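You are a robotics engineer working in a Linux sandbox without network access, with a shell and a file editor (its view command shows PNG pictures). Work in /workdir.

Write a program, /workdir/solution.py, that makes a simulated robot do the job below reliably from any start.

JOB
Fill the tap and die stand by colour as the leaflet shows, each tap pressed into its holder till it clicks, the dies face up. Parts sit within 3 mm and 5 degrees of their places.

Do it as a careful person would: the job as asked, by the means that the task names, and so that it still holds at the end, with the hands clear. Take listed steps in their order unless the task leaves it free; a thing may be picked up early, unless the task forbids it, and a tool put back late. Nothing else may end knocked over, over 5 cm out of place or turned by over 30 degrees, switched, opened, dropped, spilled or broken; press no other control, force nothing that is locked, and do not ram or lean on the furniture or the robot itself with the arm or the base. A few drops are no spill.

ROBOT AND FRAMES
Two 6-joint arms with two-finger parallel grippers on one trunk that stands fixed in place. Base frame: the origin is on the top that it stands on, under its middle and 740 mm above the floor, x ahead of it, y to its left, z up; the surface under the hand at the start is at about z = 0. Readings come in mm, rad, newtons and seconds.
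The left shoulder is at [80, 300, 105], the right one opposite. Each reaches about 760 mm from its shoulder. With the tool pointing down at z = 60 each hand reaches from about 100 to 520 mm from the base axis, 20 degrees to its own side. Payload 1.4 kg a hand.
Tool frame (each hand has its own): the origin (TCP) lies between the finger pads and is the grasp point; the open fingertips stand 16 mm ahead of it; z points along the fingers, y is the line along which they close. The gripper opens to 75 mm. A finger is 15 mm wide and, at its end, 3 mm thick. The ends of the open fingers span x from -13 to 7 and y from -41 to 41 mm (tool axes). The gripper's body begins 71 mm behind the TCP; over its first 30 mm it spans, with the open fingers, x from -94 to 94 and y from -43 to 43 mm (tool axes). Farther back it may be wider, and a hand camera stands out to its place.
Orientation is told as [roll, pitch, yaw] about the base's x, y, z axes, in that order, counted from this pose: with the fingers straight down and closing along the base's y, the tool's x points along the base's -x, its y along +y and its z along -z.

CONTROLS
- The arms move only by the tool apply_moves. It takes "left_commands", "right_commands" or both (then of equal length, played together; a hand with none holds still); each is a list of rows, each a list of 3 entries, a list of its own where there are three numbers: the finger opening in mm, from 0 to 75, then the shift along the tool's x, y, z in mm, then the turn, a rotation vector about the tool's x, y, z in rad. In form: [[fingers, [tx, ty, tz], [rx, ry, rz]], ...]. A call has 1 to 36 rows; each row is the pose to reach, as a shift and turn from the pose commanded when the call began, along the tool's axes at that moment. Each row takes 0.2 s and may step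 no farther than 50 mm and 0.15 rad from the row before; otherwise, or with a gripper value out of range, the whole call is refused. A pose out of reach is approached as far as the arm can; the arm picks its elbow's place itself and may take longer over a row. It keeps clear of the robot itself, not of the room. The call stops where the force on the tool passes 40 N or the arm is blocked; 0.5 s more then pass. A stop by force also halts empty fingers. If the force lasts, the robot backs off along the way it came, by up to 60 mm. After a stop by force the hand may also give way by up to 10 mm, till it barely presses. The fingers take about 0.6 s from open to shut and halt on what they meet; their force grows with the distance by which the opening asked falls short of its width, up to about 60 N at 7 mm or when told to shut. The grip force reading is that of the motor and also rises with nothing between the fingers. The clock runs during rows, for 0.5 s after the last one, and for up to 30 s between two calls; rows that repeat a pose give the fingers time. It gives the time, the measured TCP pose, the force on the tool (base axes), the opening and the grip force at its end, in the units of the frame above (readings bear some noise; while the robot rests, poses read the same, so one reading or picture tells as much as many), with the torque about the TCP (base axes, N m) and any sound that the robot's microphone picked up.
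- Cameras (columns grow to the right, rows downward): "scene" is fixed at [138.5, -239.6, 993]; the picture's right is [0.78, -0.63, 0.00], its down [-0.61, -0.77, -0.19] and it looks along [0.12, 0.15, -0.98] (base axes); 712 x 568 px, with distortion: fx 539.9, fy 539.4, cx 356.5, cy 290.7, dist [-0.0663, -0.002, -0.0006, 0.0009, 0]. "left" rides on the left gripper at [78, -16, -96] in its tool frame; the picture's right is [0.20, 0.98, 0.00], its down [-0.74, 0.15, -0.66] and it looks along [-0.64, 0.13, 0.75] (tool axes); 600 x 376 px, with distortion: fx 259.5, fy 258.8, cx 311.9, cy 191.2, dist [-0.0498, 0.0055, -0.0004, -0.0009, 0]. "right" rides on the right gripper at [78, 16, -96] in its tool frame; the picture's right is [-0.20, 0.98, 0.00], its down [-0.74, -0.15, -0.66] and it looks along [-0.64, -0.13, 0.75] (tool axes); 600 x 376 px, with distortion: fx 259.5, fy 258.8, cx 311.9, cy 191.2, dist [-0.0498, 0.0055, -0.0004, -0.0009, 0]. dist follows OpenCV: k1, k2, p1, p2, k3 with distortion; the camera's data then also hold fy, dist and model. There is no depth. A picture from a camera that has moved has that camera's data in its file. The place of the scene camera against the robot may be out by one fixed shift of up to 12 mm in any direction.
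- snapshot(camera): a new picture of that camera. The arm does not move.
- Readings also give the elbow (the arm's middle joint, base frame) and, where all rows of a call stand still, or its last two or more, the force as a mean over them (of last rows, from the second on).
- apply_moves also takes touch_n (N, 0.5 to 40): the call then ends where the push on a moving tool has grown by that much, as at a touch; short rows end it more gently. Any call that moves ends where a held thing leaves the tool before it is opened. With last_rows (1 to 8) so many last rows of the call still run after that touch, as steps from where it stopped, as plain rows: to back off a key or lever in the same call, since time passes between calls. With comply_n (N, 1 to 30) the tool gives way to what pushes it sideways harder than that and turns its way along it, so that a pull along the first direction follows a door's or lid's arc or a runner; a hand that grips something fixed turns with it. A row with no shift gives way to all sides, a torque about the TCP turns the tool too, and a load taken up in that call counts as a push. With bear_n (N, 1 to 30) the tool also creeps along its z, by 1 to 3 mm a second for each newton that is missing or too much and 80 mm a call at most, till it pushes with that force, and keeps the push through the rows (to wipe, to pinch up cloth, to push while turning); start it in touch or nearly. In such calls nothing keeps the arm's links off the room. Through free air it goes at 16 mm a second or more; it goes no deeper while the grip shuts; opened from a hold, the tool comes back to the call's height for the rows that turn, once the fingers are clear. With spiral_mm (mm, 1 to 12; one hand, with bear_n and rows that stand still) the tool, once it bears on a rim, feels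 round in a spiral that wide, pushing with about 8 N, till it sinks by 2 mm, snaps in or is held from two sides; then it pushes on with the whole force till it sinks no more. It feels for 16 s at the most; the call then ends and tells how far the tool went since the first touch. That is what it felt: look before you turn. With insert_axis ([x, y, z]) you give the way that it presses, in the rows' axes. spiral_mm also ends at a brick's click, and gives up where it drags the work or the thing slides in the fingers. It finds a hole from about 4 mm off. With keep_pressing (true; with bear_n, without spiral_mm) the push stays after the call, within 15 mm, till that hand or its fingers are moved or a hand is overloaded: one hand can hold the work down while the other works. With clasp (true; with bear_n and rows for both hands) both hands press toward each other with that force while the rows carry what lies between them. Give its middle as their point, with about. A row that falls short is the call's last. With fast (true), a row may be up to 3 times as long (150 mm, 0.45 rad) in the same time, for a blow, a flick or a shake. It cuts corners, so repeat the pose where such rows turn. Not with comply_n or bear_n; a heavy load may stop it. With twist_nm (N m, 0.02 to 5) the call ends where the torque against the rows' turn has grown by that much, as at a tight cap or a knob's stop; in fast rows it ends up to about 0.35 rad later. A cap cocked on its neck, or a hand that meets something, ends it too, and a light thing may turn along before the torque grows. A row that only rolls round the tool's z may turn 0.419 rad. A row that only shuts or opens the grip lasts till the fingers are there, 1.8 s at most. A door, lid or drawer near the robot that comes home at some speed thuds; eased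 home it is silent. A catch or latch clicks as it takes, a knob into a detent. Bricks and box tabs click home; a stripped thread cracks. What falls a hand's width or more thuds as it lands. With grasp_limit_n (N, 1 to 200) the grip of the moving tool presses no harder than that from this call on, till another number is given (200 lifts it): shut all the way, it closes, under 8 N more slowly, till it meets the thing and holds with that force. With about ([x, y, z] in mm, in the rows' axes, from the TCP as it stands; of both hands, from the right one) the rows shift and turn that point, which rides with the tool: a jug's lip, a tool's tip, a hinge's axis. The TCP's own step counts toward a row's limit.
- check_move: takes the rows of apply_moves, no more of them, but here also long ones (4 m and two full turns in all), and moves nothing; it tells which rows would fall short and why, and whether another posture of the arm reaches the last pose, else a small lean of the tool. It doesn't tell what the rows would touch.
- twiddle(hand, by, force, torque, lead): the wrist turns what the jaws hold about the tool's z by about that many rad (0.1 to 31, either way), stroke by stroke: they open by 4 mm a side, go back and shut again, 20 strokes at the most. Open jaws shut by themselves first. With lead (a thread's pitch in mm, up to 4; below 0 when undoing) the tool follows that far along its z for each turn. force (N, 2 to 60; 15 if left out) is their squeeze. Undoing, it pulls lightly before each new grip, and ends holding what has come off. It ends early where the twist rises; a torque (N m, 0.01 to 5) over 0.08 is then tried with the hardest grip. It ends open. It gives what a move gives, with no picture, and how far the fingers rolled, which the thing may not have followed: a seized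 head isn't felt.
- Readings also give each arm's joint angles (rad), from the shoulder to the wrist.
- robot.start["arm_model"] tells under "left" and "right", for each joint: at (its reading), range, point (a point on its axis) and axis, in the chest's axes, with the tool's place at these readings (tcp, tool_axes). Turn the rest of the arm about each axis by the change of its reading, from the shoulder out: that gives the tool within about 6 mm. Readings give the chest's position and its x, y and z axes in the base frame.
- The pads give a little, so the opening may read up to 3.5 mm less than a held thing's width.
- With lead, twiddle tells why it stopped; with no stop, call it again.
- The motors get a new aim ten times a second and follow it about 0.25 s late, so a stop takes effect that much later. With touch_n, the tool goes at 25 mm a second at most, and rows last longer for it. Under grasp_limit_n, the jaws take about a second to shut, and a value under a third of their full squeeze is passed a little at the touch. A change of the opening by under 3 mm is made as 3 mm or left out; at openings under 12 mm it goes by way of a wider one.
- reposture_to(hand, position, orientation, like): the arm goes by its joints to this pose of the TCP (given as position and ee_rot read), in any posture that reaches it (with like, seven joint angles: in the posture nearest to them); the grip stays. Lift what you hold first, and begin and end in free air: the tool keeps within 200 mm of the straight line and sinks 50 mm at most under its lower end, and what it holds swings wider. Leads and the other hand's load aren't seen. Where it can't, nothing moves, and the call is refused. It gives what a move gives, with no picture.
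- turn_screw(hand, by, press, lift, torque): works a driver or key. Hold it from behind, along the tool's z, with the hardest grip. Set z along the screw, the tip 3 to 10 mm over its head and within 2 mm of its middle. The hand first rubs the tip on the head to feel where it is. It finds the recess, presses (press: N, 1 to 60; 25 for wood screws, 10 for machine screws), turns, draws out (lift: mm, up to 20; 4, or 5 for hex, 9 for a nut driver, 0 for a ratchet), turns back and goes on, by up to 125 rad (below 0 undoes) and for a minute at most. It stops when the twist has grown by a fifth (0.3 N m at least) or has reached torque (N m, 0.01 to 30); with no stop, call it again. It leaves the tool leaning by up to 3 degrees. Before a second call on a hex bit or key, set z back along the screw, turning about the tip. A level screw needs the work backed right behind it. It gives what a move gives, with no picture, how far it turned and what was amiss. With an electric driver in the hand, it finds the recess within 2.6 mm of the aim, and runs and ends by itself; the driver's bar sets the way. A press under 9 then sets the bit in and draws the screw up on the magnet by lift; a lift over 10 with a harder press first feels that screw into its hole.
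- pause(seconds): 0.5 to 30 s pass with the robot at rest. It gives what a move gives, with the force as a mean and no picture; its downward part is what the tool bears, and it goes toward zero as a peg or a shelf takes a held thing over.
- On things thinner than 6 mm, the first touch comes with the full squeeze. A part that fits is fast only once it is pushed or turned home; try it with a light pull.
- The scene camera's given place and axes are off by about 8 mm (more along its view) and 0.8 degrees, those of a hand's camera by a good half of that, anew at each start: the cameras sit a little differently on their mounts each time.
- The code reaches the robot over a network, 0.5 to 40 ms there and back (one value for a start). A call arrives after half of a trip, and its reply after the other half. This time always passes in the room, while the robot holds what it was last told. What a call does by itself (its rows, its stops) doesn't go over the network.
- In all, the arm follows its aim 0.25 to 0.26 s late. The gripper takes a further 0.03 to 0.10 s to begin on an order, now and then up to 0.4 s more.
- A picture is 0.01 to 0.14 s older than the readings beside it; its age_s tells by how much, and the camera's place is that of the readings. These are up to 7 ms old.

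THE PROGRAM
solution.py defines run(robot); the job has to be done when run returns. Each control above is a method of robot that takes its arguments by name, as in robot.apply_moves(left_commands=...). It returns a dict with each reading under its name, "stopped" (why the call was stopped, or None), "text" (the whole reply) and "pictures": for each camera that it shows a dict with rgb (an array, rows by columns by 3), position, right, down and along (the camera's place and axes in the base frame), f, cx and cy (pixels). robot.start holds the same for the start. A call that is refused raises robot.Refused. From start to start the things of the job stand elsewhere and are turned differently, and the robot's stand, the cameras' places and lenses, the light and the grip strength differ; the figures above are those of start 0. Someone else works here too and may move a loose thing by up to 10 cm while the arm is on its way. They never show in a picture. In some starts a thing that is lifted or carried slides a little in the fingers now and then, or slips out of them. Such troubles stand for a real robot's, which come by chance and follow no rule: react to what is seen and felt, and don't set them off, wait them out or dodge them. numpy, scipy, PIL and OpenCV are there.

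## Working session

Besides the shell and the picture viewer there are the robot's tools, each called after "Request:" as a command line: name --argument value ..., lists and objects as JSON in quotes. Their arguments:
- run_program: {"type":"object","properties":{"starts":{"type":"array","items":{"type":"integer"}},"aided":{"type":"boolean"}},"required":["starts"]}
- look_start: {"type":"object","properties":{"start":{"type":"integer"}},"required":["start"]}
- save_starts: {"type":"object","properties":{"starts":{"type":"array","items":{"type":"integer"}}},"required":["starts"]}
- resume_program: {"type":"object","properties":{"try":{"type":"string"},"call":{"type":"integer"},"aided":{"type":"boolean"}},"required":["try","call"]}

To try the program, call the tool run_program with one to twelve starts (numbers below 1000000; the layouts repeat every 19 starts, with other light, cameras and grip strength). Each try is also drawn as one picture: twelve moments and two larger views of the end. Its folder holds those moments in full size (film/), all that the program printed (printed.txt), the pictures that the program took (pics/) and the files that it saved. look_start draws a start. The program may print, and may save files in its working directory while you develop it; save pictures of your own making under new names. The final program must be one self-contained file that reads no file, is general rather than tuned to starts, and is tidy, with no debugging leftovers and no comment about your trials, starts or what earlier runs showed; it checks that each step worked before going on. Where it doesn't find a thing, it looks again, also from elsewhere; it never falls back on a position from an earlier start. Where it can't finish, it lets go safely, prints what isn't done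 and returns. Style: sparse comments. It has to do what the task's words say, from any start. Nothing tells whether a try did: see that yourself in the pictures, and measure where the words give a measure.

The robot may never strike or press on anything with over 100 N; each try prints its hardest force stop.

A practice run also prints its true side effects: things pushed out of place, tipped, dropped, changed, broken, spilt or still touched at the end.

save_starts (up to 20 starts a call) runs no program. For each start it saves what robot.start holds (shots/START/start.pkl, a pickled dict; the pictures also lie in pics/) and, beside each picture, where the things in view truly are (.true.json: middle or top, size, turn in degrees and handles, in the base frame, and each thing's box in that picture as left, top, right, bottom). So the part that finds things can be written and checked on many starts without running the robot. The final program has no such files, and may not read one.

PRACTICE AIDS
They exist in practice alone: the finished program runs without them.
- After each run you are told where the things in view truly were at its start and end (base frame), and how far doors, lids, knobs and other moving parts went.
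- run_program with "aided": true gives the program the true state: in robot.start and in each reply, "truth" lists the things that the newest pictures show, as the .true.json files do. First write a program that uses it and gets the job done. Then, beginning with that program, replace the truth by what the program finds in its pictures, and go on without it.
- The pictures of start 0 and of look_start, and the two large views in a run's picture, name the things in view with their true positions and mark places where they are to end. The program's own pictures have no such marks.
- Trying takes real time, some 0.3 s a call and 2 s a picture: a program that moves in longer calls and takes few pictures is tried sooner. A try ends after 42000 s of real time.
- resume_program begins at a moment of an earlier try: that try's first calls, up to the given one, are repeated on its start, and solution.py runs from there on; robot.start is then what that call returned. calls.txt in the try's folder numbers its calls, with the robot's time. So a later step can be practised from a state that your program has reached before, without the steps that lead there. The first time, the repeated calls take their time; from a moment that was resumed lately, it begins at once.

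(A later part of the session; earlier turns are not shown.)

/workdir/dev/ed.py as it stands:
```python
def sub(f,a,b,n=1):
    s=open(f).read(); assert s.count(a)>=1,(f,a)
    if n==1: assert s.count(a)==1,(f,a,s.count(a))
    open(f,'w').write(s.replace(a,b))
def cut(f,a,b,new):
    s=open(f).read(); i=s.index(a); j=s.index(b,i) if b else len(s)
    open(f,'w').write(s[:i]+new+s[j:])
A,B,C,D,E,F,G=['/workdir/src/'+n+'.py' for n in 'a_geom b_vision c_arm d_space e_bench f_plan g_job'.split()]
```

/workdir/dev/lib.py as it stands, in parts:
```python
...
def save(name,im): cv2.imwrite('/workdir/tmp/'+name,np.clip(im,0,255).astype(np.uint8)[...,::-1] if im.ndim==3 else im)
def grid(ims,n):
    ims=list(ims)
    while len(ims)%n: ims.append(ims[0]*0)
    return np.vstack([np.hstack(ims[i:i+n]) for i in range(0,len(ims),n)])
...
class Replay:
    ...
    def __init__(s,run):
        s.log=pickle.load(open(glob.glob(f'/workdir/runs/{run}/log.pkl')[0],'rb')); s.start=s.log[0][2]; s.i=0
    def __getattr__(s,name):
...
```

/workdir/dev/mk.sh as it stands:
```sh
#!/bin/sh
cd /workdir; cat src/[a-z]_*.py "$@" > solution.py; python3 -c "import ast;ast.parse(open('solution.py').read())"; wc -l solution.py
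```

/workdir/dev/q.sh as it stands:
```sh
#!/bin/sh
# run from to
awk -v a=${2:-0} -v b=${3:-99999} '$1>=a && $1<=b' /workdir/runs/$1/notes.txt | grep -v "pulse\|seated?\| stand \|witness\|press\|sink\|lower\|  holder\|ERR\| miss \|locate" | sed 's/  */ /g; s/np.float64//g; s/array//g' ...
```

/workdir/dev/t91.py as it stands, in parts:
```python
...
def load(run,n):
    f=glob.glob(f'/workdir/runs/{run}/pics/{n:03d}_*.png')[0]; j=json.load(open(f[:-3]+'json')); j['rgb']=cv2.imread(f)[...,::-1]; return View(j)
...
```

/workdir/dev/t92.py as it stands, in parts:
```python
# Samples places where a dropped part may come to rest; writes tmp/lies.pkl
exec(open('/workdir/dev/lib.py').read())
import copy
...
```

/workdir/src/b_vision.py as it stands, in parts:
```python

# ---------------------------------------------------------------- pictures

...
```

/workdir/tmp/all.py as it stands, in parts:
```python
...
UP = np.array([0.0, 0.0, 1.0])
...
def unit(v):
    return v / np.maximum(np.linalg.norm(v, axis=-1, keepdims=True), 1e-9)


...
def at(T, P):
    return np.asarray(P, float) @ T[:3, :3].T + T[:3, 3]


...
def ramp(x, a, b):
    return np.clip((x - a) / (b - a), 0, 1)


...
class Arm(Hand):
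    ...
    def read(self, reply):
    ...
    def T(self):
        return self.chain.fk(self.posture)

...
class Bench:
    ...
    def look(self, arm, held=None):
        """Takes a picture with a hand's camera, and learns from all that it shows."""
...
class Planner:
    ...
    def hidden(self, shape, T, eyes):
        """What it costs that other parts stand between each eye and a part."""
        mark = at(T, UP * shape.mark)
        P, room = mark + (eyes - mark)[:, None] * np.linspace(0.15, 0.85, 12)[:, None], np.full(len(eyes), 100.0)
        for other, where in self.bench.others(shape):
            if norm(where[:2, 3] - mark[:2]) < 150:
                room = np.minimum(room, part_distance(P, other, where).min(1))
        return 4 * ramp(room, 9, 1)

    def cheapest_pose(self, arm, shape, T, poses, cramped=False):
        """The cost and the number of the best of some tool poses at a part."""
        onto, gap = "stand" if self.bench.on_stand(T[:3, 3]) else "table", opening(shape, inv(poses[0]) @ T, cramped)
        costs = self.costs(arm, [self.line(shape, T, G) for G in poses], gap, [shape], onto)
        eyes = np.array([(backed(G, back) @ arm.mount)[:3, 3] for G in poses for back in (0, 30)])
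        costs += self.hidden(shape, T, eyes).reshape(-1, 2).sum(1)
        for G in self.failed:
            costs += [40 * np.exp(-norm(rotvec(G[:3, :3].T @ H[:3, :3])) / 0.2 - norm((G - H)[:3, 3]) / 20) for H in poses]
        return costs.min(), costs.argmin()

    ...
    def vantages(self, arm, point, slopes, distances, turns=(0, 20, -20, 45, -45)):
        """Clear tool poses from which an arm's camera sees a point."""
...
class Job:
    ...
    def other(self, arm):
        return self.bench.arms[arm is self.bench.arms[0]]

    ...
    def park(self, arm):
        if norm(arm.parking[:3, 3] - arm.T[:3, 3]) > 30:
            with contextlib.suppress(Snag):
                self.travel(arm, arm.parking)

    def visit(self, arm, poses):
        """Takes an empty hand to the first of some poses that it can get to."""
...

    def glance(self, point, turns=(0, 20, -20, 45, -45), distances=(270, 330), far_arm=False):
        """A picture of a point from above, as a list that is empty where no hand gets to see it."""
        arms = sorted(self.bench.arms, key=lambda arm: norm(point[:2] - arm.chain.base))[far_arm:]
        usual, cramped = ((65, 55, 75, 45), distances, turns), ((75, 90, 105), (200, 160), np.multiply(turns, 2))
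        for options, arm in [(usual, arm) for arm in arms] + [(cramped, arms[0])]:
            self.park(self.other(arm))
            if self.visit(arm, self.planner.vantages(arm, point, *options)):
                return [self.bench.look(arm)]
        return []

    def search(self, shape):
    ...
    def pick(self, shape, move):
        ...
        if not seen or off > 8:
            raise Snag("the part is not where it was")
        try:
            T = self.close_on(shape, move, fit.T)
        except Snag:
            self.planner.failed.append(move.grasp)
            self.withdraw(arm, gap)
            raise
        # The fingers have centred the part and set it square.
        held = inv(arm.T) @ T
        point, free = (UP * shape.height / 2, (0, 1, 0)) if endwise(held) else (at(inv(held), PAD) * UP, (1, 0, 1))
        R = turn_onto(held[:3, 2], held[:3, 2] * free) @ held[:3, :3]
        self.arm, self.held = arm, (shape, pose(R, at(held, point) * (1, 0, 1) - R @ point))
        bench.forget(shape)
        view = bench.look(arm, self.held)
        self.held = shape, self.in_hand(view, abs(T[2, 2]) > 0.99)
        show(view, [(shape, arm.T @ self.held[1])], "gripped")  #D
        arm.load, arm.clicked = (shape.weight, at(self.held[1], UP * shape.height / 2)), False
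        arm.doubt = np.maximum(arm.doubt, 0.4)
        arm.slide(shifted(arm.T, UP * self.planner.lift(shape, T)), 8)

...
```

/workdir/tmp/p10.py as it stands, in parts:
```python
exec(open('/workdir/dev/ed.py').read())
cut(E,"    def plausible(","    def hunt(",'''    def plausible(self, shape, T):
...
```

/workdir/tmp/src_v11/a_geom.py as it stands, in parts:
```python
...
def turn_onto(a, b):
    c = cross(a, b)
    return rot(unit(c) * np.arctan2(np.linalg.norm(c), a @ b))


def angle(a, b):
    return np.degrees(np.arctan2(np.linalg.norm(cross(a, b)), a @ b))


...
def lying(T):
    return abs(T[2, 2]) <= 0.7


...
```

Request:
resume_program --try "044_start466" --call 529 --aided true

```text
start 466: the program ran to its end; ended at 1274 s after 200 calls; force stops 0; side effects: none; picture: runs/049_start466/film.png
truly, at the start (base frame, mm): yellow tap holder middle [328.0, -430.0, 23.0], turned -158.0 degrees; yellow banded die middle [526.0, -21.0, 6.0], turned 164.0 degrees; red tap holder middle [585.0, -405.0, 23.0], turned -6.0 degrees; red banded die middle [299.0, 68.0, 7.0], turned -9.0 degrees; green tap holder middle [154.0, -330.0, 23.0], turned 20.0 degrees; green banded die middle [412.0, 89.0, 9.0], turned -102.0 degrees; blue tap holder middle [446.0, -428.0, 23.0], turned -121.0 degrees; blue banded die middle [211.0, 96.0, 11.0], turned 150.0 degrees; yellow ringed tap middle [402.0, 6.0, 49.0], turned -90.0 degrees; red ringed tap middle [272.0, 6.0, 54.0], turned -90.0 degrees; green ringed tap middle [467.0, 6.0, 61.0], turned -90.0 degrees; blue ringed tap middle [337.0, 6.0, 64.0], turned -90.0 degrees; knurled nut middle [357.0, 338.0, 86.0], turned -90.0 degrees; chaser middle [381.0, 359.0, 45.0], turned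 -45.0 degrees; pipe guide middle [357.0, 383.0, 77.0], turned -90.0 degrees; die head cover middle [357.0, 383.0, 71.0], turned -90.0 degrees
truly, at the end (base frame, mm): yellow tap holder middle [407.0, -100.0, 29.0], turned -75.0 degrees; yellow banded die middle [346.0, -100.0, 27.0], turned 129.0 degrees; red tap holder middle [407.0, -165.0, 29.0], turned 169.0 degrees; red banded die middle [347.0, -165.0, 29.0], turned -74.0 degrees; green tap holder middle [407.0, -232.0, 29.0], turned 29.0 degrees; green banded die middle [347.0, -232.0, 31.0], turned -101.0 degrees; blue tap holder middle [407.0, -305.0, 29.0], turned -43.0 degrees; blue banded die middle [347.0, -304.0, 33.0], turned 32.0 degrees; yellow ringed tap middle [407.0, -100.0, 72.0], turned -90.0 degrees; red ringed tap middle [407.0, -165.0, 77.0], turned -150.0 degrees; green ringed tap middle [407.0, -232.0, 84.0], turned -115.0 degrees; blue ringed tap middle [407.0, -305.0, 87.0], turned 175.0 degrees; knurled nut middle [357.0, 338.0, 86.0], turned -90.0 degrees; pipe guide middle [357.0, 383.0, 77.0], turned -90.0 degrees; die head cover middle [357.0, 383.0, 71.0], turned -90.0 degrees; knurled nut middle [357.0, 428.0, 86.0], turned -90.0 degrees
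All dies, holders and taps are in place.
real time 354
```

Request:
resume_program --try "044_start476" --call 445 --aided true

```text
start 476: the program ran to its end; ended at 1173 s after 215 calls; force stops 0; side effects: none; picture: runs/050_start476/film.png
truly, at the start (base frame, mm): yellow tap holder middle [257.0, -346.0, 23.0], turned -69.0 degrees; yellow banded die middle [472.0, 208.0, 6.0], turned 40.0 degrees; red tap holder middle [416.0, -304.0, 23.0], turned 95.0 degrees; red banded die middle [298.0, 153.0, 7.0], turned -95.0 degrees; green tap holder middle [148.0, -312.0, 23.0], turned 107.0 degrees; green banded die middle [403.0, 138.0, 9.0], turned -86.0 degrees; blue tap holder middle [331.0, -356.0, 23.0], turned 104.0 degrees; blue banded die middle [31.0, 103.0, 11.0], turned 172.0 degrees; red ringed tap middle [180.0, 69.0, 54.0], turned -94.0 degrees; blue ringed tap middle [245.0, 64.0, 64.0], turned -94.0 degrees; knurled nut middle [307.0, 388.0, 86.0], turned -90.0 degrees; scrap tray middle [307.0, 261.0, 15.0], turned -90.0 degrees; chaser middle [331.0, 409.0, 45.0], turned -45.0 degrees; pipe guide middle [307.0, 433.0, 77.0], turned -90.0 degrees; die head cover middle [307.0, 433.0, 71.0], turned -90.0 degrees; knurled nut middle [307.0, 478.0, 86.0], turned -90.0 degrees
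truly, at the end (base frame, mm): yellow tap holder middle [357.0, -50.0, 29.0], turned -29.0 degrees; yellow banded die middle [297.0, -50.0, 27.0], turned -33.0 degrees; red tap holder middle [357.0, -115.0, 29.0], turned 63.0 degrees; red banded die middle [297.0, -115.0, 29.0], turned -82.0 degrees; green tap holder middle [357.0, -182.0, 29.0], turned -170.0 degrees; green banded die middle [297.0, -182.0, 31.0], turned -160.0 degrees; blue tap holder middle [357.0, -254.0, 29.0], turned 124.0 degrees; blue banded die middle [297.0, -254.0, 33.0], turned 132.0 degrees; yellow ringed tap middle [357.0, -50.0, 72.0], turned -135.0 degrees; red ringed tap middle [357.0, -115.0, 77.0], turned -146.0 degrees; green ringed tap middle [357.0, -182.0, 84.0], turned -121.0 degrees; blue ringed tap middle [357.0, -254.0, 87.0], turned -147.0 degrees; knurled nut middle [307.0, 388.0, 86.0], turned -90.0 degrees; pipe guide middle [307.0, 433.0, 77.0], turned -90.0 degrees; die head cover middle [307.0, 433.0, 71.0], turned -90.0 degrees; chaser middle [331.0, 409.0, 45.0], turned -45.0 degrees
All dies, holders and taps are in place.
real time 452
```

```bash
cd /workdir && for r in 049_start466 050_start476; do echo == $r; sh dev/q.sh $r | head -42; done
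```

```text
== 049_start466
 53 found [297.5 -46.8 10. ] 89
 53 TRUE blue ringed tap [306.0, -46.0, 10.0] tilt 88 [-3.0, 23.0]
 57 blue tap right (yaw 21 tilt 42) 79.7 [ 94.8 -16.3 8.8] CRAMPED 97 lean 0 skew 0
 59 spot 0.67 16 [15. 3.3 -1.9]
 59 SNAG the part is not where it was
 59 TRUE blue ringed tap [306.0, -46.0, 10.0] tilt 88 [-3.0, 23.0]
 61 blue tap right (yaw 19 tilt 42) 86.6 [ 94.8 -16.3 8.8] CRAMPED 110 lean 0 skew 0
 63 spot 0.64 13 [-5.8 -0.2 -0.7]
 63 SNAG the part is not where it was
 63 TRUE blue ringed tap [306.0, -46.0, 10.0] tilt 88 [-3.0, 23.0]
 71 found [296.7 -47.7 10. ] 89
 71 TRUE blue ringed tap [306.0, -46.0, 10.0] tilt 88 [-3.0, 23.0]
 71 blue tap left (yaw -159 tilt -6) 80.6 [124.8 28.7 8.8] CRAMPED 97 lean 0 skew 0
 74 spot 0.94 33 [-0.1 -0.3 0.5]
 80 spot 0.92 34 [1.1 0.1 1.5]
 80 at grasp [ 3.1 0.7 -12.1]
 83 spot 0.92 36 [-0.7 1.3 1.7]
 83 at grasp [-2. -1.8 -0.6]
 85 gap 20.6 51.7
 86 in hand 0.93 36 [0.8 1.1 0.4] [-2. -0.2 11.9]
 89 in hand 0.93 36 [ 0.3 -0.1 -1.1] [-0.8 7.8 1.5]
 97 blue tap right (yaw -59 tilt -37) 47.1 [ 396.5 -307.2 28. ] None
 100 spot 0.76 32 [-5. -1.9 0.2]
 102 spot 0.82 35 [-0.4 -1.1 -0. ]
 102 at grasp [-3.5 7.8 -7.9]
 104 spot 0.89 37 [-1. -0.8 -0.5]
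 104 at grasp [ 0.1 0.6 -2.1]
 107 spot 0.83 35 [ 0.2 -1.2 -0.7]
 107 at grasp [ 1.2 -0.8 -0.7]
 109 gap 20.6 51.7
 110 in hand 0.89 37 [-0.2 2.4 0.2] [-15.3 -2.5 20.4]
 112 REMARK stopped in row 4 (right hand): the held thing left the tool; the commanded pose is now the measured one ['st
 112 SNAG the arm was stopped
 112 TRUE blue ringed tap [176.0, -19.0, 10.0] tilt 88 [-4.0, 24.0]
 122 found [165.4 -23.8 10. ] 89
 122 TRUE blue ringed tap [176.0, -19.0, 10.0] tilt 88 [-4.0, 24.0]
 124 blue tap right (yaw -54 tilt -37) 52.5 [ 396. -307.5 28. ] None
 126 spot 0.83 35 [-2.2 -0.5 -0.4]
 128 spot 0.83 35 [-4.2 -0.6 -0.5]
 128 at grasp [ -7.3 7.4 -11. ]
 130 spot 0.88 37 [-4.8 -1.2 -0.4]
 130 at grasp [-0. -0.4 0.2]
== 050_start476
 112 found [ 266.2 -432.1 18.9] 90
 112 TRUE green tap holder [266.0, -427.0, 19.0] tilt 91 [-4.0, 42.0]
 112 green holder right (yaw 38 tilt -30) 58.0 [ 64. -60. 18.9] CRAMPED 30 lean -12 skew 0
 114 spot 0.66 58 [2.8 2.7 0.8]
 118 spot 0.54 56 [2.3 2.6 1.6]
 118 at grasp [ -3.5 -6.4 -12.1]
 120 spot 0.74 69 [2.7 2.7 2.4]
 120 at grasp [0. 0. 1.3]
 121 gap 37.4 50.7
 122 in hand 0.91 25 [ 0.1 0. -0.2] [ 2.9 16.2 -5.6]
 125 in hand 0.96 26 [ 0.4 -0.1 0.4] [ 0.1 5.3 -0. ]
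 133 green holder right (yaw -30 tilt -42) 21.4 [180. -15. 0.] None
 135 spot 0.82 64 [ 3.9 4.1 -1.5]
 137 spot 0.76 60 [-1.7 0.4 -0.7]
 137 at grasp [ -9.6 6.5 -11.7]
 139 spot 0.86 76 [-1.2 0.7 0. ]
 139 at grasp [1.2 1.3 0.8]
 140 gap 37.1 51.2
 141 in hand 0.88 39 [0.1 0.4 0.1] [-3.9 2. 3.8]
 144 in hand 0.89 31 [-1.4 -0. 1.6] [ -1.3 -14.9 1.7]
 150 green holder right (yaw 79 tilt 0) 9.8 [ 359.8 -186.2 6. ] None
 152 spot 0.8 73 [-0. -0.1 0.2]
 154 spot 0.86 80 [ 0.1 0.2 -0. ]
 154 at grasp [ -0.4 -2.2 -16.5]
 156 spot 0.91 81 [ 0.6 0.3 -0.2]
 156 at grasp [ 0. -0.7 -0.4]
 157 gap 37.1 50.7
 158 in hand 0.91 49 [-0.5 -0.1 -0.3] [ 2.4 -15.1 -0. ]
 161 in hand 0.92 50 [ 0. -0.1 0.1] [-0.3 1.5 -0. ]
 167 in hand 0.93 49 [ 0.1 -0.1 0. ] [-1.6 1.6 -0. ]
 175 TRUE green tap holder [357.0, -182.0, 29.0] tilt 0 [6.0, 52.0]
 176 green tap right (yaw 47 tilt 20) 3.9 [ 360. -186.1 28. ] None
 178 spot 0.59 21 [-1.7 0.7 -0.2]
 180 spot 0.7 25 [-2.2 1.3 -0.3]
 180 at grasp [ 2.1 4.7 -16.6]
 183 spot 0.67 24 [-1.1 0.7 -0.2]
 183 at grasp [ 0.5 -0.4 -0.9]
 184 gap 16.5 50.9
 185 in hand 0.72 27 [-0.4 -0.4 0.4] [ 1.2 -3.6 -0.4]
 189 in hand 0.84 32 [-0. 0.1 0.2] [-1.8 -0.1 0.7]
 194 in hand 0.85 32 [-0. 0.1 0.2] [-1.5 0.6 0.6]
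 204 REMARK None ['heard: snap']
```

```bash
cd /workdir && python3 - <<'E'
exec(open('dev/ed.py').read())
sub(F,'''        costs += self.hidden(shape, T, eyes).reshape(-1, 2).sum(1)
''','''        end_on = ramp(np.array([abs(unit(eye - at(T, UP * shape.mark)) @ T[:3, 2]) for eye in eyes]), 0.8, 0.97)
        costs += (self.hidden(shape, T, eyes) + 12 * end_on * cramped).reshape(-1, 2).sum(1)
''')
E
grep -n "^def ramp" -A3 src/*.py; grep -n "^def unit" -A3 src/*.py; sh dev/mk.sh dev/rec.py dev/e20.py
```

```text
src/b_vision.py:9:def ramp(x, a, b):
src/b_vision.py-10-    return np.clip((x - a) / (b - a), 0, 1)
src/b_vision.py-11-
src/b_vision.py-12-
src/a_geom.py:28:def unit(v):
src/a_geom.py-29-    return v / np.maximum(np.linalg.norm(v, axis=-1, keepdims=True), 1e-9)
src/a_geom.py-30-
src/a_geom.py-31-
2500 solution.py
```

Request:
run_program --starts '[500,501,502,503]' --aided true

```text
start 500: the program ran to its end; ended at 1032 s after 665 calls; force stops 0; side effects: none; picture: runs/051_start500/film.png
truly, at the start (base frame, mm): yellow tap holder middle [270.0, -623.0, 23.0], turned -120.0 degrees; yellow banded die middle [563.0, -126.0, 6.0], turned 24.0 degrees; red tap holder middle [454.0, -359.0, 23.0], turned 103.0 degrees; red banded die middle [320.0, -103.0, 7.0], turned -70.0 degrees; green tap holder middle [135.0, -540.0, 23.0], turned 107.0 degrees; green banded die middle [430.0, -126.0, 9.0], turned -165.0 degrees; blue tap holder middle [453.0, -603.0, 23.0], turned 71.0 degrees; blue banded die middle [173.0, -167.0, 11.0], turned 148.0 degrees; yellow ringed tap middle [402.0, -194.0, 49.0], turned -90.0 degrees; red ringed tap middle [272.0, -194.0, 54.0], turned -90.0 degrees; green ringed tap middle [467.0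, -194.0, 61.0], turned -90.0 degrees; blue ringed tap middle [337.0, -194.0, 64.0], turned -90.0 degrees; knurled nut middle [357.0, 228.0, 86.0], turned -90.0 degrees; pipe guide middle [357.0, 183.0, 77.0], turned -90.0 degrees; die head cover middle [357.0, 183.0, 71.0], turned -90.0 degrees; draining block middle [370.0, -194.0, 14.0], turned -90.0 degrees
truly, at the end (base frame, mm): yellow tap holder middle [407.0, -300.0, 29.0], turned 140.0 degrees; yellow banded die middle [347.0, -300.0, 27.0], turned 50.0 degrees; red tap holder middle [407.0, -365.0, 29.0], turned 50.0 degrees; red banded die middle [347.0, -365.0, 29.0], turned -70.0 degrees; green tap holder middle [407.0, -432.0, 29.0], turned 144.0 degrees; green banded die middle [347.0, -432.0, 31.0], turned 63.0 degrees; blue tap holder middle [407.0, -503.0, 29.0], turned 67.0 degrees; blue banded die middle [347.0, -504.0, 33.0], turned 16.0 degrees; yellow ringed tap middle [407.0, -300.0, 72.0], turned -153.0 degrees; red ringed tap middle [407.0, -365.0, 77.0], turned -103.0 degrees; green ringed tap middle [407.0, -432.0, 84.0], turned -50.0 degrees; blue ringed tap middle [407.0, -503.0, 87.0], turned -140.0 degrees; pipe guide middle [357.0, 183.0, 77.0], turned -90.0 degrees; die head cover middle [357.0, 183.0, 71.0], turned -90.0 degrees; chaser middle [381.0, 207.0, 45.0], turned 45.0 degrees; chaser middle [333.0, 159.0, 45.0], turned -135.0 degrees
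All dies, holders and taps are in place.
real time 1071

start 501: the program ran to its end; ended at 1698 s after 858 calls; force stops 0; side effects: none; picture: runs/051_start501/film.png
truly, at the start (base frame, mm): yellow tap holder middle [323.0, -386.0, 23.0], turned -74.0 degrees; yellow banded die middle [341.0, 188.0, 6.0], turned -76.0 degrees; red tap holder middle [399.0, -154.0, 23.0], turned 154.0 degrees; red banded die middle [267.0, 127.0, 7.0], turned 98.0 degrees; green tap holder middle [183.0, -362.0, 23.0], turned 143.0 degrees; green banded die middle [447.0, 117.0, 9.0], turned -125.0 degrees; blue tap holder middle [372.0, -238.0, 23.0], turned -161.0 degrees; blue banded die middle [8.0, 100.0, 11.0], turned 53.0 degrees; yellow ringed tap middle [302.0, 56.0, 49.0], turned -90.0 degrees; red ringed tap middle [172.0, 56.0, 54.0], turned -90.0 degrees; green ringed tap middle [367.0, 56.0, 61.0], turned -90.0 degrees; blue ringed tap middle [237.0, 56.0, 64.0], turned -90.0 degrees; knurled nut middle [257.0, 388.0, 86.0], turned -90.0 degrees; chaser middle [281.0, 409.0, 45.0], turned -45.0 degrees; scrap tray middle [257.0, 261.0, 15.0], turned -90.0 degrees; die head leaflet middle [566.0, 378.0, 133.0], turned -90.0 degrees
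truly, at the end (base frame, mm): yellow tap holder middle [307.0, -50.0, 29.0], turned 86.0 degrees; yellow banded die middle [247.0, -50.0, 27.0], turned -128.0 degrees; red tap holder middle [307.0, -115.0, 29.0], turned -156.0 degrees; red banded die middle [247.0, -115.0, 29.0], turned -95.0 degrees; green tap holder middle [307.0, -182.0, 29.0], turned 78.0 degrees; green banded die middle [247.0, -182.0, 31.0], turned 120.0 degrees; blue tap holder middle [307.0, -254.0, 29.0], turned 11.0 degrees; blue banded die middle [247.0, -254.0, 33.0], turned 16.0 degrees; yellow ringed tap middle [307.0, -50.0, 72.0], turned -101.0 degrees; red ringed tap middle [307.0, -115.0, 77.0], turned -138.0 degrees; green ringed tap middle [307.0, -182.0, 84.0], turned -114.0 degrees; blue ringed tap middle [307.0, -254.0, 87.0], turned -49.0 degrees; knurled nut middle [257.0, 388.0, 86.0], turned -90.0 degrees; pipe guide middle [257.0, 433.0, 77.0], turned -90.0 degrees; die head cover middle [257.0, 433.0, 71.0], turned -90.0 degrees; chaser middle [281.0, 409.0, 45.0], turned -45.0 degrees
All dies, holders and taps are in place.
real time 1914

start 502: the program ran to its end; ended at 690 s after 441 calls; force stops 0; side effects: none; picture: runs/051_start502/film.png
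truly, at the start (base frame, mm): yellow tap holder middle [227.0, -341.0, 23.0], turned -78.0 degrees; yellow banded die middle [409.0, 270.0, 6.0], turned 149.0 degrees; red tap holder middle [427.0, -324.0, 23.0], turned 177.0 degrees; red banded die middle [244.0, 126.0, 7.0], turned -97.0 degrees; green tap holder middle [212.0, -118.0, 23.0], turned -126.0 degrees; green banded die middle [462.0, 146.0, 9.0], turned -98.0 degrees; blue tap holder middle [346.0, -385.0, 23.0], turned -79.0 degrees; blue banded die middle [112.0, 103.0, 11.0], turned 137.0 degrees; yellow ringed tap middle [340.0, 54.0, 49.0], turned -89.0 degrees; red ringed tap middle [210.0, 52.0, 54.0], turned -89.0 degrees; green ringed tap middle [405.0, 55.0, 61.0], turned -89.0 degrees; blue ringed tap middle [275.0, 53.0, 64.0], turned -89.0 degrees; knurled nut middle [307.0, 388.0, 86.0], turned -90.0 degrees; scrap tray middle [307.0, 261.0, 15.0], turned -90.0 degrees; chaser middle [331.0, 409.0, 45.0], turned -45.0 degrees; pipe guide middle [307.0, 433.0, 77.0], turned -90.0 degrees
truly, at the end (base frame, mm): yellow tap holder middle [357.0, -50.0, 29.0], turned -60.0 degrees; red tap holder middle [357.0, -115.0, 29.0], turned 128.0 degrees; red banded die middle [296.0, -115.0, 29.0], turned -173.0 degrees; green tap holder middle [357.0, -182.0, 29.0], turned 169.0 degrees; green banded die middle [297.0, -182.0, 31.0], turned 155.0 degrees; blue tap holder middle [357.0, -254.0, 29.0], turned -138.0 degrees; blue banded die middle [297.0, -254.0, 33.0], turned 78.0 degrees; yellow ringed tap middle [357.0, -50.0, 72.0], turned -77.0 degrees; red ringed tap middle [357.0, -115.0, 77.0], turned -138.0 degrees; green ringed tap middle [357.0, -182.0, 84.0], turned -113.0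 degrees; blue ringed tap middle [275.0, 54.0, 64.0], turned -89.0 degrees; knurled nut middle [307.0, 388.0, 86.0], turned -90.0 degrees; pipe guide middle [307.0, 433.0, 77.0], turned -90.0 degrees; die head cover middle [307.0, 433.0, 71.0], turned -90.0 degrees; chaser middle [331.0, 409.0, 45.0], turned -45.0 degrees; scrap tray middle [307.0, 261.0, 15.0], turned -90.0 degrees
Not done: yellow die (the arm was stopped), blue tap
real time 743

start 503: the program ran to its end; ended at 1780 s after 924 calls; force stops 0; side effects: none; picture: runs/051_start503/film.png
truly, at the start (base frame, mm): yellow tap holder middle [331.0, -399.0, 23.0], turned 94.0 degrees; yellow banded die middle [495.0, 239.0, 6.0], turned -157.0 degrees; red tap holder middle [484.0, -196.0, 23.0], turned -39.0 degrees; red banded die middle [388.0, 130.0, 7.0], turned 88.0 degrees; green tap holder middle [226.0, -376.0, 23.0], turned 49.0 degrees; green banded die middle [457.0, 151.0, 9.0], turned -87.0 degrees; blue tap holder middle [493.0, -388.0, 23.0], turned -32.0 degrees; blue banded die middle [211.0, 180.0, 11.0], turned 167.0 degrees; yellow ringed tap middle [370.0, 62.0, 49.0], turned -87.0 degrees; red ringed tap middle [240.0, 55.0, 54.0], turned -87.0 degrees; green ringed tap middle [435.0, 66.0, 61.0], turned -87.0 degrees; blue ringed tap middle [305.0, 58.0, 64.0], turned -87.0 degrees; knurled nut middle [357.0, 388.0, 86.0], turned -90.0 degrees; scrap tray middle [357.0, 261.0, 15.0], turned -90.0 degrees; chaser middle [381.0, 409.0, 45.0], turned -45.0 degrees; chaser middle [333.0, 409.0, 45.0], turned -135.0 degrees
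truly, at the end (base frame, mm): yellow tap holder middle [407.0, -50.0, 29.0], turned -134.0 degrees; yellow banded die middle [347.0, -50.0, 27.0], turned 150.0 degrees; red tap holder middle [407.0, -115.0, 29.0], turned -83.0 degrees; red banded die middle [347.0, -115.0, 29.0], turned 27.0 degrees; green tap holder middle [407.0, -182.0, 29.0], turned -1.0 degrees; green banded die middle [347.0, -182.0, 31.0], turned -156.0 degrees; blue tap holder middle [407.0, -254.0, 29.0], turned 72.0 degrees; blue banded die middle [347.0, -254.0, 33.0], turned 26.0 degrees; yellow ringed tap middle [407.0, -50.0, 72.0], turned -88.0 degrees; red ringed tap middle [407.0, -115.0, 77.0], turned -135.0 degrees; green ringed tap middle [447.0, -46.0, 9.0], turned 87.0 degrees; blue ringed tap middle [305.0, 61.0, 64.0], turned -88.0 degrees; knurled nut middle [357.0, 388.0, 86.0], turned -90.0 degrees; pipe guide middle [357.0, 433.0, 77.0], turned -90.0 degrees; die head cover middle [357.0, 433.0, 71.0], turned -90.0 degrees; chaser middle [381.0, 409.0, 45.0], turned -45.0 degrees
Not done: green tap, blue tap
real time 1700
```

```bash
cd /workdir && for r in runs/051_*; do echo == $r; grep "TEST\|SNAG\|REMARK\|Trace\|Error" $r/notes.txt | grep -v "heard: snap" | sed 's/  */ /g' | cut -c1-105 | head -60; done
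```

```text
== runs/051_start500
 203 TEST release red holder [ 276.1 -150.4 18.9] 153
 225 TEST red holder left (yaw -94 tilt 42) 53.1 [251. 30. 18.9] CRAMPED 30 lean 0 skew -69
 244 TEST laid [229.7 17.5 18.9]
 255 TEST free again
 255 TEST release red holder [ 355.6 -152.9 18.9] 152
 278 TEST red holder right (yaw 150 tilt -30) 61.5 [ 94. -45. 18.9] CRAMPED 30 lean 24 skew 0
 299 TEST laid [107.3 -53.1 18.9]
 304 TEST free again
 479 TEST release green tap [ 263.5 -235. 8.1] 163
 489 REMARK None ["right hand out of reach, approached as far as the arm can: row 27 (row 27: the arm wou
 489 SNAG the arm was stopped
 491 REMARK None ["right hand out of reach, approached as far as the arm can: row 3 (row 3: the arm would
 492 REMARK None ["right hand out of reach, approached as far as the arm can: row 1 (row 1: the arm would
 526 SNAG the part is not where it was
 556 SNAG the part is not where it was
 621 TEST release blue tap [ 245.5 -231.3 10. ] 152
 623 SNAG the part is not where it was
== runs/051_start501
 144 SNAG no clear way
 146 SNAG no clear way
 151 REMARK None ["left hand out of reach, approached as far as the arm can: row 3 (row 3: the arm would 
 154 SNAG the arm was stopped
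 314 TEST release blue holder [ 343.3 -224.2 18.9] 60
 340 TEST blue holder right (yaw -11 tilt -6) 93.5 [131. -60. 18.9] CRAMPED 30 lean 0 skew 69
 353 SNAG no way to set the part down
 366 TEST blue holder right (yaw -10 tilt -6) 91.0 [131. -60. 18.9] CRAMPED 30 lean 0 skew 69
 377 SNAG no way to set the part down
 390 TEST blue holder right (yaw -10 tilt 6) 57.4 [ 135. -120. 18.9] CRAMPED 30 lean 0 skew 69
 400 SNAG no way to set the part down
 413 TEST blue holder right (yaw -10 tilt -6) 68.2 [131. -90. 18.9] CRAMPED 30 lean 0 skew 69
 431 TEST laid [ 110.6 -105.4 18.9]
 437 TEST free again
 437 TEST release blue holder [349.9 -92. 18.9] 132
 459 TEST blue holder right (yaw -28 tilt -6) 67.1 [390. -75. 18.9] CRAMPED 30 lean 0 skew 20
 477 TEST laid [388.3 -99.1 18.9]
 486 TEST free again
 550 TEST release yellow tap [ 338.9 -190.9 5.8] 81
 553 SNAG the part is not where it was
 664 TEST release blue tap [166.1 -14.8 10. ] 62
 688 TEST blue tap left (yaw -121 tilt 6) 96.4 [148.7 -49.8 8.8] CRAMPED 32 lean 0 skew 0
 714 TEST laid [ 98. -79.7 10. ]
 733 TEST free again
 733 TEST release blue tap [ 345.2 -263.5 10. ] 100
 746 SNAG no clear way
 766 SNAG no clear way
== runs/051_start502
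 59 REMARK stopped in row 9 (left hand): the held thing left the tool; the commanded pose is now the meas
 59 SNAG the arm was stopped
 187 TEST no tight lie
 217 SNAG the part is not where it was
 340 TEST release red tap [408.2 107.8 6.7] 148
 343 SNAG the part is not where it was
 391 TEST release green tap [ 395.2 -286. 8.1] -152
 393 SNAG the part is not where it was
== runs/051_start503
 74 SNAG the arm met something
 90 REMARK stopped in row 1 (left hand): the held thing left the tool; the commanded pose is now the meas
 90 SNAG the arm was stopped
 253 REMARK stopped in row 5 (right hand): the held thing left the tool; the commanded pose is now the me
 253 SNAG the arm was stopped
 287 SNAG the part is not where it was
 300 REMARK stopped in row 3 (left hand): the held thing left the tool; the commanded pose is now the mea
 300 SNAG the arm was stopped
 341 REMARK stopped in row 6 (right hand): the held thing left the tool; the commanded pose is now the me
 341 SNAG the arm was stopped
 395 SNAG the part is not where it was
 419 TEST release red holder [432.3 -3.7 18.9] -144
 444 TEST free again
 444 TEST release red holder [291.8 4.8 18.9] -142
 471 TEST red holder left (yaw -73 tilt 6) 57.9 [150. 135. 18.9] CRAMPED 30 lean 0 skew -69
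 494 TEST laid [149. 115.1 18.9]
 499 TEST free again
 638 TEST no tight lie
 715 TEST release green tap [444.8 -59.9 8.1] 88
 830 TEST not found
```

```bash
cd /workdir && echo == 502; grep -n "" runs/051_start502/notes.txt | sed -n '/left the tool/,+14p' | sed 's/  */ /g; s/np.float64//g; s/array//g' | cut -c1-150 | head -16; echo == 501; sh dev/q.sh 051_start501 340 366 | head -22; sh dev/q.sh 051_start501 413 437 | tail -8; echo == 503; awk '$1>=725 && $1<=830' runs/051_start503/notes.txt | grep "locate" | sed 's/  */ /g; s/np.float64//g; s/array//g' | grep -v "locate \[\]" | cut -c1-140 | head -14
```

```text
== 502
16: 59 REMARK stopped in row 9 (left hand): the held thing left the tool; the commanded pose is now the measured one ['heard: thud', 'stopped in row 9
17: 59 SNAG the arm was stopped
18: 59 TRUE yellow banded die [426.0, 129.0, 6.0] tilt 180 [0.0, 11.0]
19: 61 locate [(0.37, ([418., 138., 6.]), 0)]
20: 67 locate [(1.69, ([418., 137., 6.]), 0), (1.44, ([418., 138., 6.]), 0)]
21: 67 found [418.3 137.1 5.5] 0
22: 67 TRUE yellow banded die [426.0, 129.0, 6.0] tilt 180 [0.0, 11.0]
23: 69 face 0.94 1.0 1.5 0.005
24: 71 face 1.0 1.0 1.5 0.003
25: 73 face 0.94 1.0 1.5 0.005
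26: 73 FACE yellow die 0.002
27: 73 TRUE yellow banded die [426.0, 129.0, 6.0] tilt 180 [0.0, 11.0]
28: 74 red die left (yaw 16 tilt 10) 7.5 [ 293. -108.6 22. ] None
29: 76 spot 0.98 62 [ 0.6 -0.1 0.1]
30: 78 spot 0.96 63 [0.5 0.3 0. ]
== 501
 340 found [ 346.4 -221. 18.9] 90
 340 TRUE blue tap holder [356.0, -222.0, 19.0] tilt 90 [-8.0, 46.0]
 340 TEST blue holder right (yaw -11 tilt -6) 93.5 [131. -60. 18.9] CRAMPED 30 lean 0 skew 69
 342 spot 0.58 55 [ 0.4 -1.3 1.2]
 347 spot 0.57 56 [ 1.3 -0.8 1.2]
 347 at grasp [ -0.4 0.7 -14.2]
 350 spot 0.61 58 [ 0.6 -0.4 1.9]
 350 at grasp [-0.8 0.5 -0.1]
 351 gap 49.9 49.9
 352 in hand 0.3 20 [-0.9 -0.8 -0.4] [-6.5 0.2 -6.9]
 353 SNAG no way to set the part down
 353 TRUE blue tap holder [358.0, -222.0, 29.0] tilt 90 [2.0, 56.0]
 366 found [ 348.1 -221.3 18.9] 90
 366 TRUE blue tap holder [358.0, -222.0, 19.0] tilt 90 [-8.0, 46.0]
 366 TEST blue holder right (yaw -10 tilt -6) 91.0 [131. -60. 18.9] CRAMPED 30 lean 0 skew 69
 421 gap 49.9 50.3
 422 in hand 0.33 22 [-0.7 -0.7 -0.6] [-3.2 0.4 -5. ]
 425 in hand 0.2 13 [-0.6 -0.7 0.1] [ 2.8 0.2 -9.5]
 431 TEST laid [ 110.6 -105.4 18.9]
 432 TRUE blue tap holder [115.0, -103.0, 19.0] tilt 90 [-7.0, 46.0]
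 437 TEST free again
 437 TRUE blue tap holder [115.0, -103.0, 19.0] tilt 90 [-7.0, 46.0]
 437 TEST release blue holder [349.9 -92. 18.9] 132
== 503
 737 locate [(0.11, ([ 301., -151., 61.]), 0), (0.0, ([408., -43., 55.]), 50), (-0.06, ([407., -32., 67.]), 58)]
 740 locate [(0.11, ([ 301., -151., 61.]), 0), (0.05, ([397., -34., 70.]), 40), (0.03, ([405., -38., 61.]), 39)]
 747 locate [(-0.02, ([ 291., -192., 61.]), 0)]
 749 locate [(-0.02, ([ 286., -178., 61.]), 0), (-0.12, ([ 291., -192., 61.]), 0)]
 752 locate [(-0.02, ([ 286., -178., 61.]), 0), (-0.12, ([ 291., -192., 61.]), 0)]
 754 locate [(0.11, ([449., -63., 8.]), 89), (0.09, ([447., -53., 16.]), 86), (0.09, ([447., -55., 14.]), 86)]
 758 locate [(0.18, ([449., -63., 8.]), 89), (0.16, ([449., -63., 8.]), 89), (0.16, ([449., -63., 8.]), 89)]
 764 locate [(0.04, ([449., -63., 8.]), 89)]
 767 locate [(-0.01, ([ 291., -192., 61.]), 0), (-0.06, ([ 280., -216., 61.]), 0)]
 770 locate [(-0.01, ([ 291., -192., 61.]), 0)]
 774 locate [(-0.1, ([ 291., -192., 61.]), 0)]
 777 locate [(-0.1, ([ 291., -192., 61.]), 0)]
 780 locate [(-0.12, ([ 291., -192., 61.]), 0)]
 783 locate [(-0.12, ([ 291., -192., 61.]), 0), (-0.15, ([ 290., -157., 61.]), 0)]
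```

```bash
cd /workdir && cat > dev/t98.py <<'E'
exec(open('/workdir/dev/lib.py').read())
run=sys.argv[1]; log=pickle.load(open(f'/workdir/runs/{run}/log.pkl','rb')); ims=[]
for n in map(int,sys.argv[2:]):
    p=list(log[n][2]['pictures'].items())[0]; im=np.ascontiguousarray(p[1]['rgb'][::-1,::-1]) if p[0]!='scene' else cv2.resize(p[1]['rgb'],(600,376))
    cv2.putText(im,'%d %s'%(n,p[0]),(5,20),0,0.7,(255,255,0),2); ims.append(cv2.resize(im,None,fx=0.7,fy=0.7,interpolation=cv2.INTER_AREA))
save('a.png',grid(ims,3))
E
python3 - <<'E'
import pickle
log=pickle.load(open('/workdir/runs/051_start503/log.pkl','rb')); print([i for i in range(730,768) if log[i][0]=='snapshot'])
E
python3 dev/t98.py 051_start503 737 754 758 760 762 764; grep -n "^def exposed" -A22 src/b_vision.py; grep -n "^class Plinth" -A5 src/b_vision.py
```

```text
[733, 736, 737, 740, 742, 744, 746, 747, 749, 752, 754, 757, 758, 760, 762, 764, 767]
381:def exposed(view, shape, T, others=()):
382-    rows = shape.outline(at(inv(T), view.eye))
383-    if lying(T):
384-        # Steel faces on edge mirror the bench.
385-        rows[(rows[:, 9] >= STEEL) & (rows[:, 10] > 0), 10] = 0
386-    P = at(T, rows[:, :3])
387-    keep = view.sees(view.project(P))
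388-    for other, where in others:
389-        aside = norm(cross(where[:3, 3] - T[:3, 3], unit(view.eye - T[:3, 3])))
390-        if isinstance(shape, Part) and aside > other.height + shape.height + 30:
391-            continue
392-        back = inv(where)
393-        for r, z0, z1 in other.solids:
394-            keep &= ~blocked(at(back, P), at(back, view.eye), r + 2, z0 - 1, z1 + 2)
395-    return rows[keep], keep.mean() if len(keep) else 0.0
396-
397-
398-def contrast(view, rows, p, n, step):
399-    """How well the pixels p separate each sample's material from its surroundings, 0 to 1."""
400-    kind, side = rows[:, 9].astype(int), rows[:, 10]
401-    inner, outer = p - step * n, p + step * n
402-    inside = view.kind_at(kind, inner)
403-    rise = side * (inside - view.kind_at(kind, outer))
351:class Plinth:
352-    """The stand or the rack, as far as it hides the foot of a part in it."""
353-    solids, height = [(40, 0, 25)], 27
354-
355-
356-class Stand:
```

View /workdir/tmp/a.png

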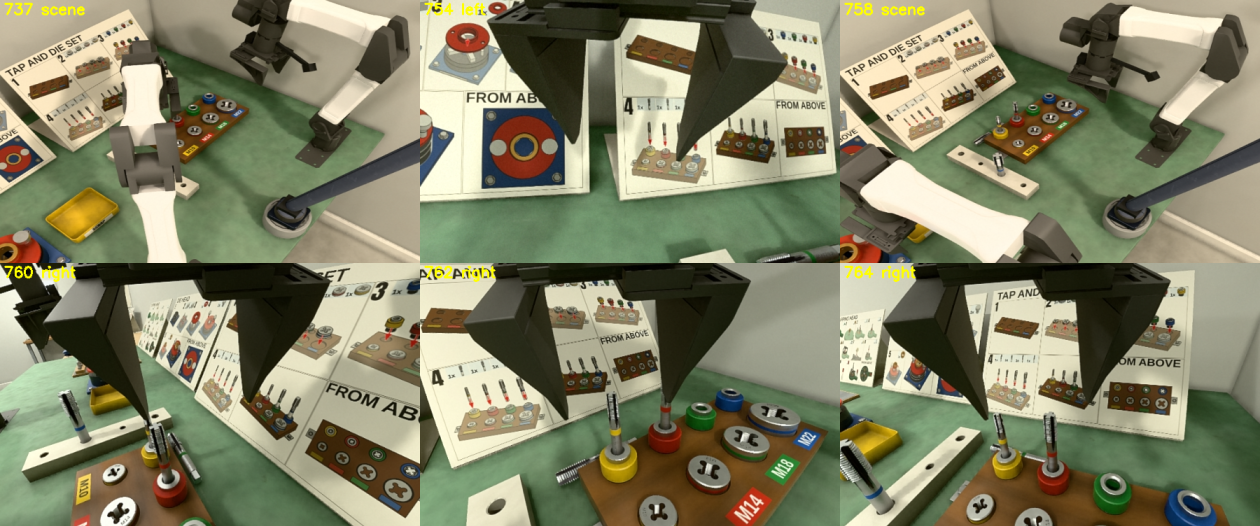

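```bash
cd /workdir && python3 - <<'E'
exec(open('dev/ed.py').read())
sub(F,'''        end_on = ramp(np.array([abs(unit(eye - at(T, UP * shape.mark)) @ T[:3, 2]) for eye in eyes]), 0.8, 0.97)
        costs += (self.hidden(shape, T, eyes) + 12 * end_on * cramped).reshape(-1, 2).sum(1)
''','''        costs += (14 * self.obscured(shape, T, eyes) if cramped else self.hidden(shape, T, eyes)).reshape(-1, 2).sum(1)
''')
sub(F,'''    def cheapest_pose(self''','''    def obscured(self, shape, T, eyes):
        """From 0 to 1, how badly each eye sees the paint of a lying part: end on, or past something."""
        mark = at(T, UP * shape.mark)
        rays = unit(eyes - mark)
        room = self.bench.room(mark + rays[:, None] * np.arange(shape.slim + 6, 150, 7)[:, None], shape).min(1)
        return np.maximum(ramp(np.abs(rays @ T[:3, 2]), 0.8, 0.97), ramp(room, 5, 0))

    def cheapest_pose(self''')
sub(G,'''distances=(270, 330), far_arm=False):
        """A picture of a point from above, as a list that is empty where no hand gets to see it."""''','''distances=(270, 330), far_arm=False, part=None):
        """A picture of a point, or of a lying part there, as a list that is empty where no hand gets to see it."""''')
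sub(G,'''            self.park(self.other(arm))
            if self.visit(arm, self.planner.vantages(arm, point, *options)):
                return [self.bench.look(arm)]
''','''            self.park(self.other(arm))
            poses = self.planner.vantages(arm, point, *options)
            if self.visit(arm, (T for T in poses if not part or self.planner.obscured(*part, (T @ arm.mount)[None, :3, 3]) < 0.7)):
                return [self.bench.look(arm)]
''')
sub(G,'''                mark = at(T, UP * shape.mark)
                close = [view for turns in self.SIDES for view in self.glance(mark, turns, (200, 250, 310))]
''','''                mark, part = at(T, UP * shape.mark), (shape, T) if lying(T) and isinstance(shape, Tap) else None
                close = [view for turns in self.SIDES for view in self.glance(mark, turns, (200, 250, 310), part=part)]
''')
sub(G,'''        # The fingers have centred the part and set it square.
''','''        # The fingers have centred the part and, unless they took it askew, set it square.
''')
sub(G,'''        R = turn_onto(held[:3, 2], held[:3, 2] * free) @ held[:3, :3]
''','''        askew = move.waist and angle(held[:3, 2], held[:3, 2] * free) > 12
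        R = held[:3, :3] if askew else turn_onto(held[:3, 2], held[:3, 2] * free) @ held[:3, :3]
''')
E
grep -n "^def angle" -A3 src/a_geom.py; sh dev/q.sh 051_start501 733 800 | head -24;  sh dev/q.sh 051_start501 688 715 | head -14; grep -m2 "out of reach" runs/051_start50[01]/notes.txt | cut -c1-330
```

```text
87:def angle(a, b):
88-    return np.degrees(np.arctan2(np.linalg.norm(cross(a, b)), a @ b))
89-
90-
 733 TEST free again
 733 TRUE blue ringed tap [108.0, -82.0, 10.0] tilt 88 [-3.0, 23.0]
 733 TEST release blue tap [ 345.2 -263.5 10. ] 100
 735 spot 0.81 34 [ 0.5 -0.9 -1.1]
 737 spot 0.88 37 [-1.1 0.6 -0.6]
 737 at grasp [ -3.7 0.6 -13.9]
 740 spot 0.9 37 [-1.8 -1. 1.2]
 740 at grasp [-1.5 -0.9 2.3]
 742 spot 0.87 37 [-0.4 -0.7 0.5]
 742 at grasp [ 1. 0.2 -1.4]
 744 gap 14.7 50.1
 745 in hand 0.62 7 [ 0. 0.3 -0.1] [ 0.6 -0.9 -0.9]
 746 SNAG no clear way
 764 found [100.1 -82.1 10. ] 89
 764 TRUE blue ringed tap [108.0, -84.0, 10.0] tilt 88 [-3.0, 23.0]
 766 blue tap right (yaw -149 tilt -37) 67.1 [ 297.2 -253.8 28. ] None
 766 SNAG no clear way
 766 TRUE blue ringed tap [108.0, -84.0, 10.0] tilt 88 [-3.0, 23.0]
 768 blue tap right (yaw 30 tilt 10) 71.7 [390. -54.5 8.8] None
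 770 spot 0.8 30 [-1.2 -0.6 -1.4]
 772 spot 0.74 28 [ 0.1 -1.5 -1.1]
 772 at grasp [ 4.3 1.5 -12.2]
 774 spot 0.78 28 [ 0.4 -1.2 -1.1]
 774 at grasp [-0.7 0.9 -0.1]
 688 found [160.9 -23. 10. ] 89
 688 TRUE blue ringed tap [169.0, -23.0, 10.0] tilt 88 [-4.0, 25.0]
 688 TEST blue tap left (yaw -121 tilt 6) 96.4 [148.7 -49.8 8.8] CRAMPED 32 lean 0 skew 0
 691 spot 0.93 38 [-0.2 1.3 -0.3]
 694 spot 0.93 38 [-0.3 1.9 -0.9]
 694 at grasp [ -1.9 -1.2 -15.4]
 701 spot 0.82 32 [1.2 3.4 1.2]
 701 at grasp [-0.7 -0.1 0.8]
 703 gap 15.0 49.5
 704 in hand 0.85 13 [ 0.3 -0.4 -0.1] [-0.9 -2.6 0.7]
 708 in hand 0.86 14 [ 0.4 -0.3 -0.1] [-0.7 -2.4 -0.3]
 714 TEST laid [ 98. -79.7 10. ]
 715 TRUE blue ringed tap [108.0, -82.0, 10.0] tilt 88 [-3.0, 23.0]
runs/051_start500/notes.txt: 489 REMARK None ["right hand out of reach, approached as far as the arm can: row 27 (row 27: the arm would meet the robot's body; short by 10.0 mm and 0.087 rad)"]
runs/051_start500/notes.txt: 491 REMARK None ["right hand out of reach, approached as far as the arm can: row 3 (row 3: the arm would meet the robot's body; short by 7.0 mm and 0.017 rad)"]
runs/051_start501/notes.txt: 151 REMARK None ["left hand out of reach, approached as far as the arm can: row 3 (row 3: the arm would meet the robot's body; short by 4.0 mm and 0.0 rad)"]
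```

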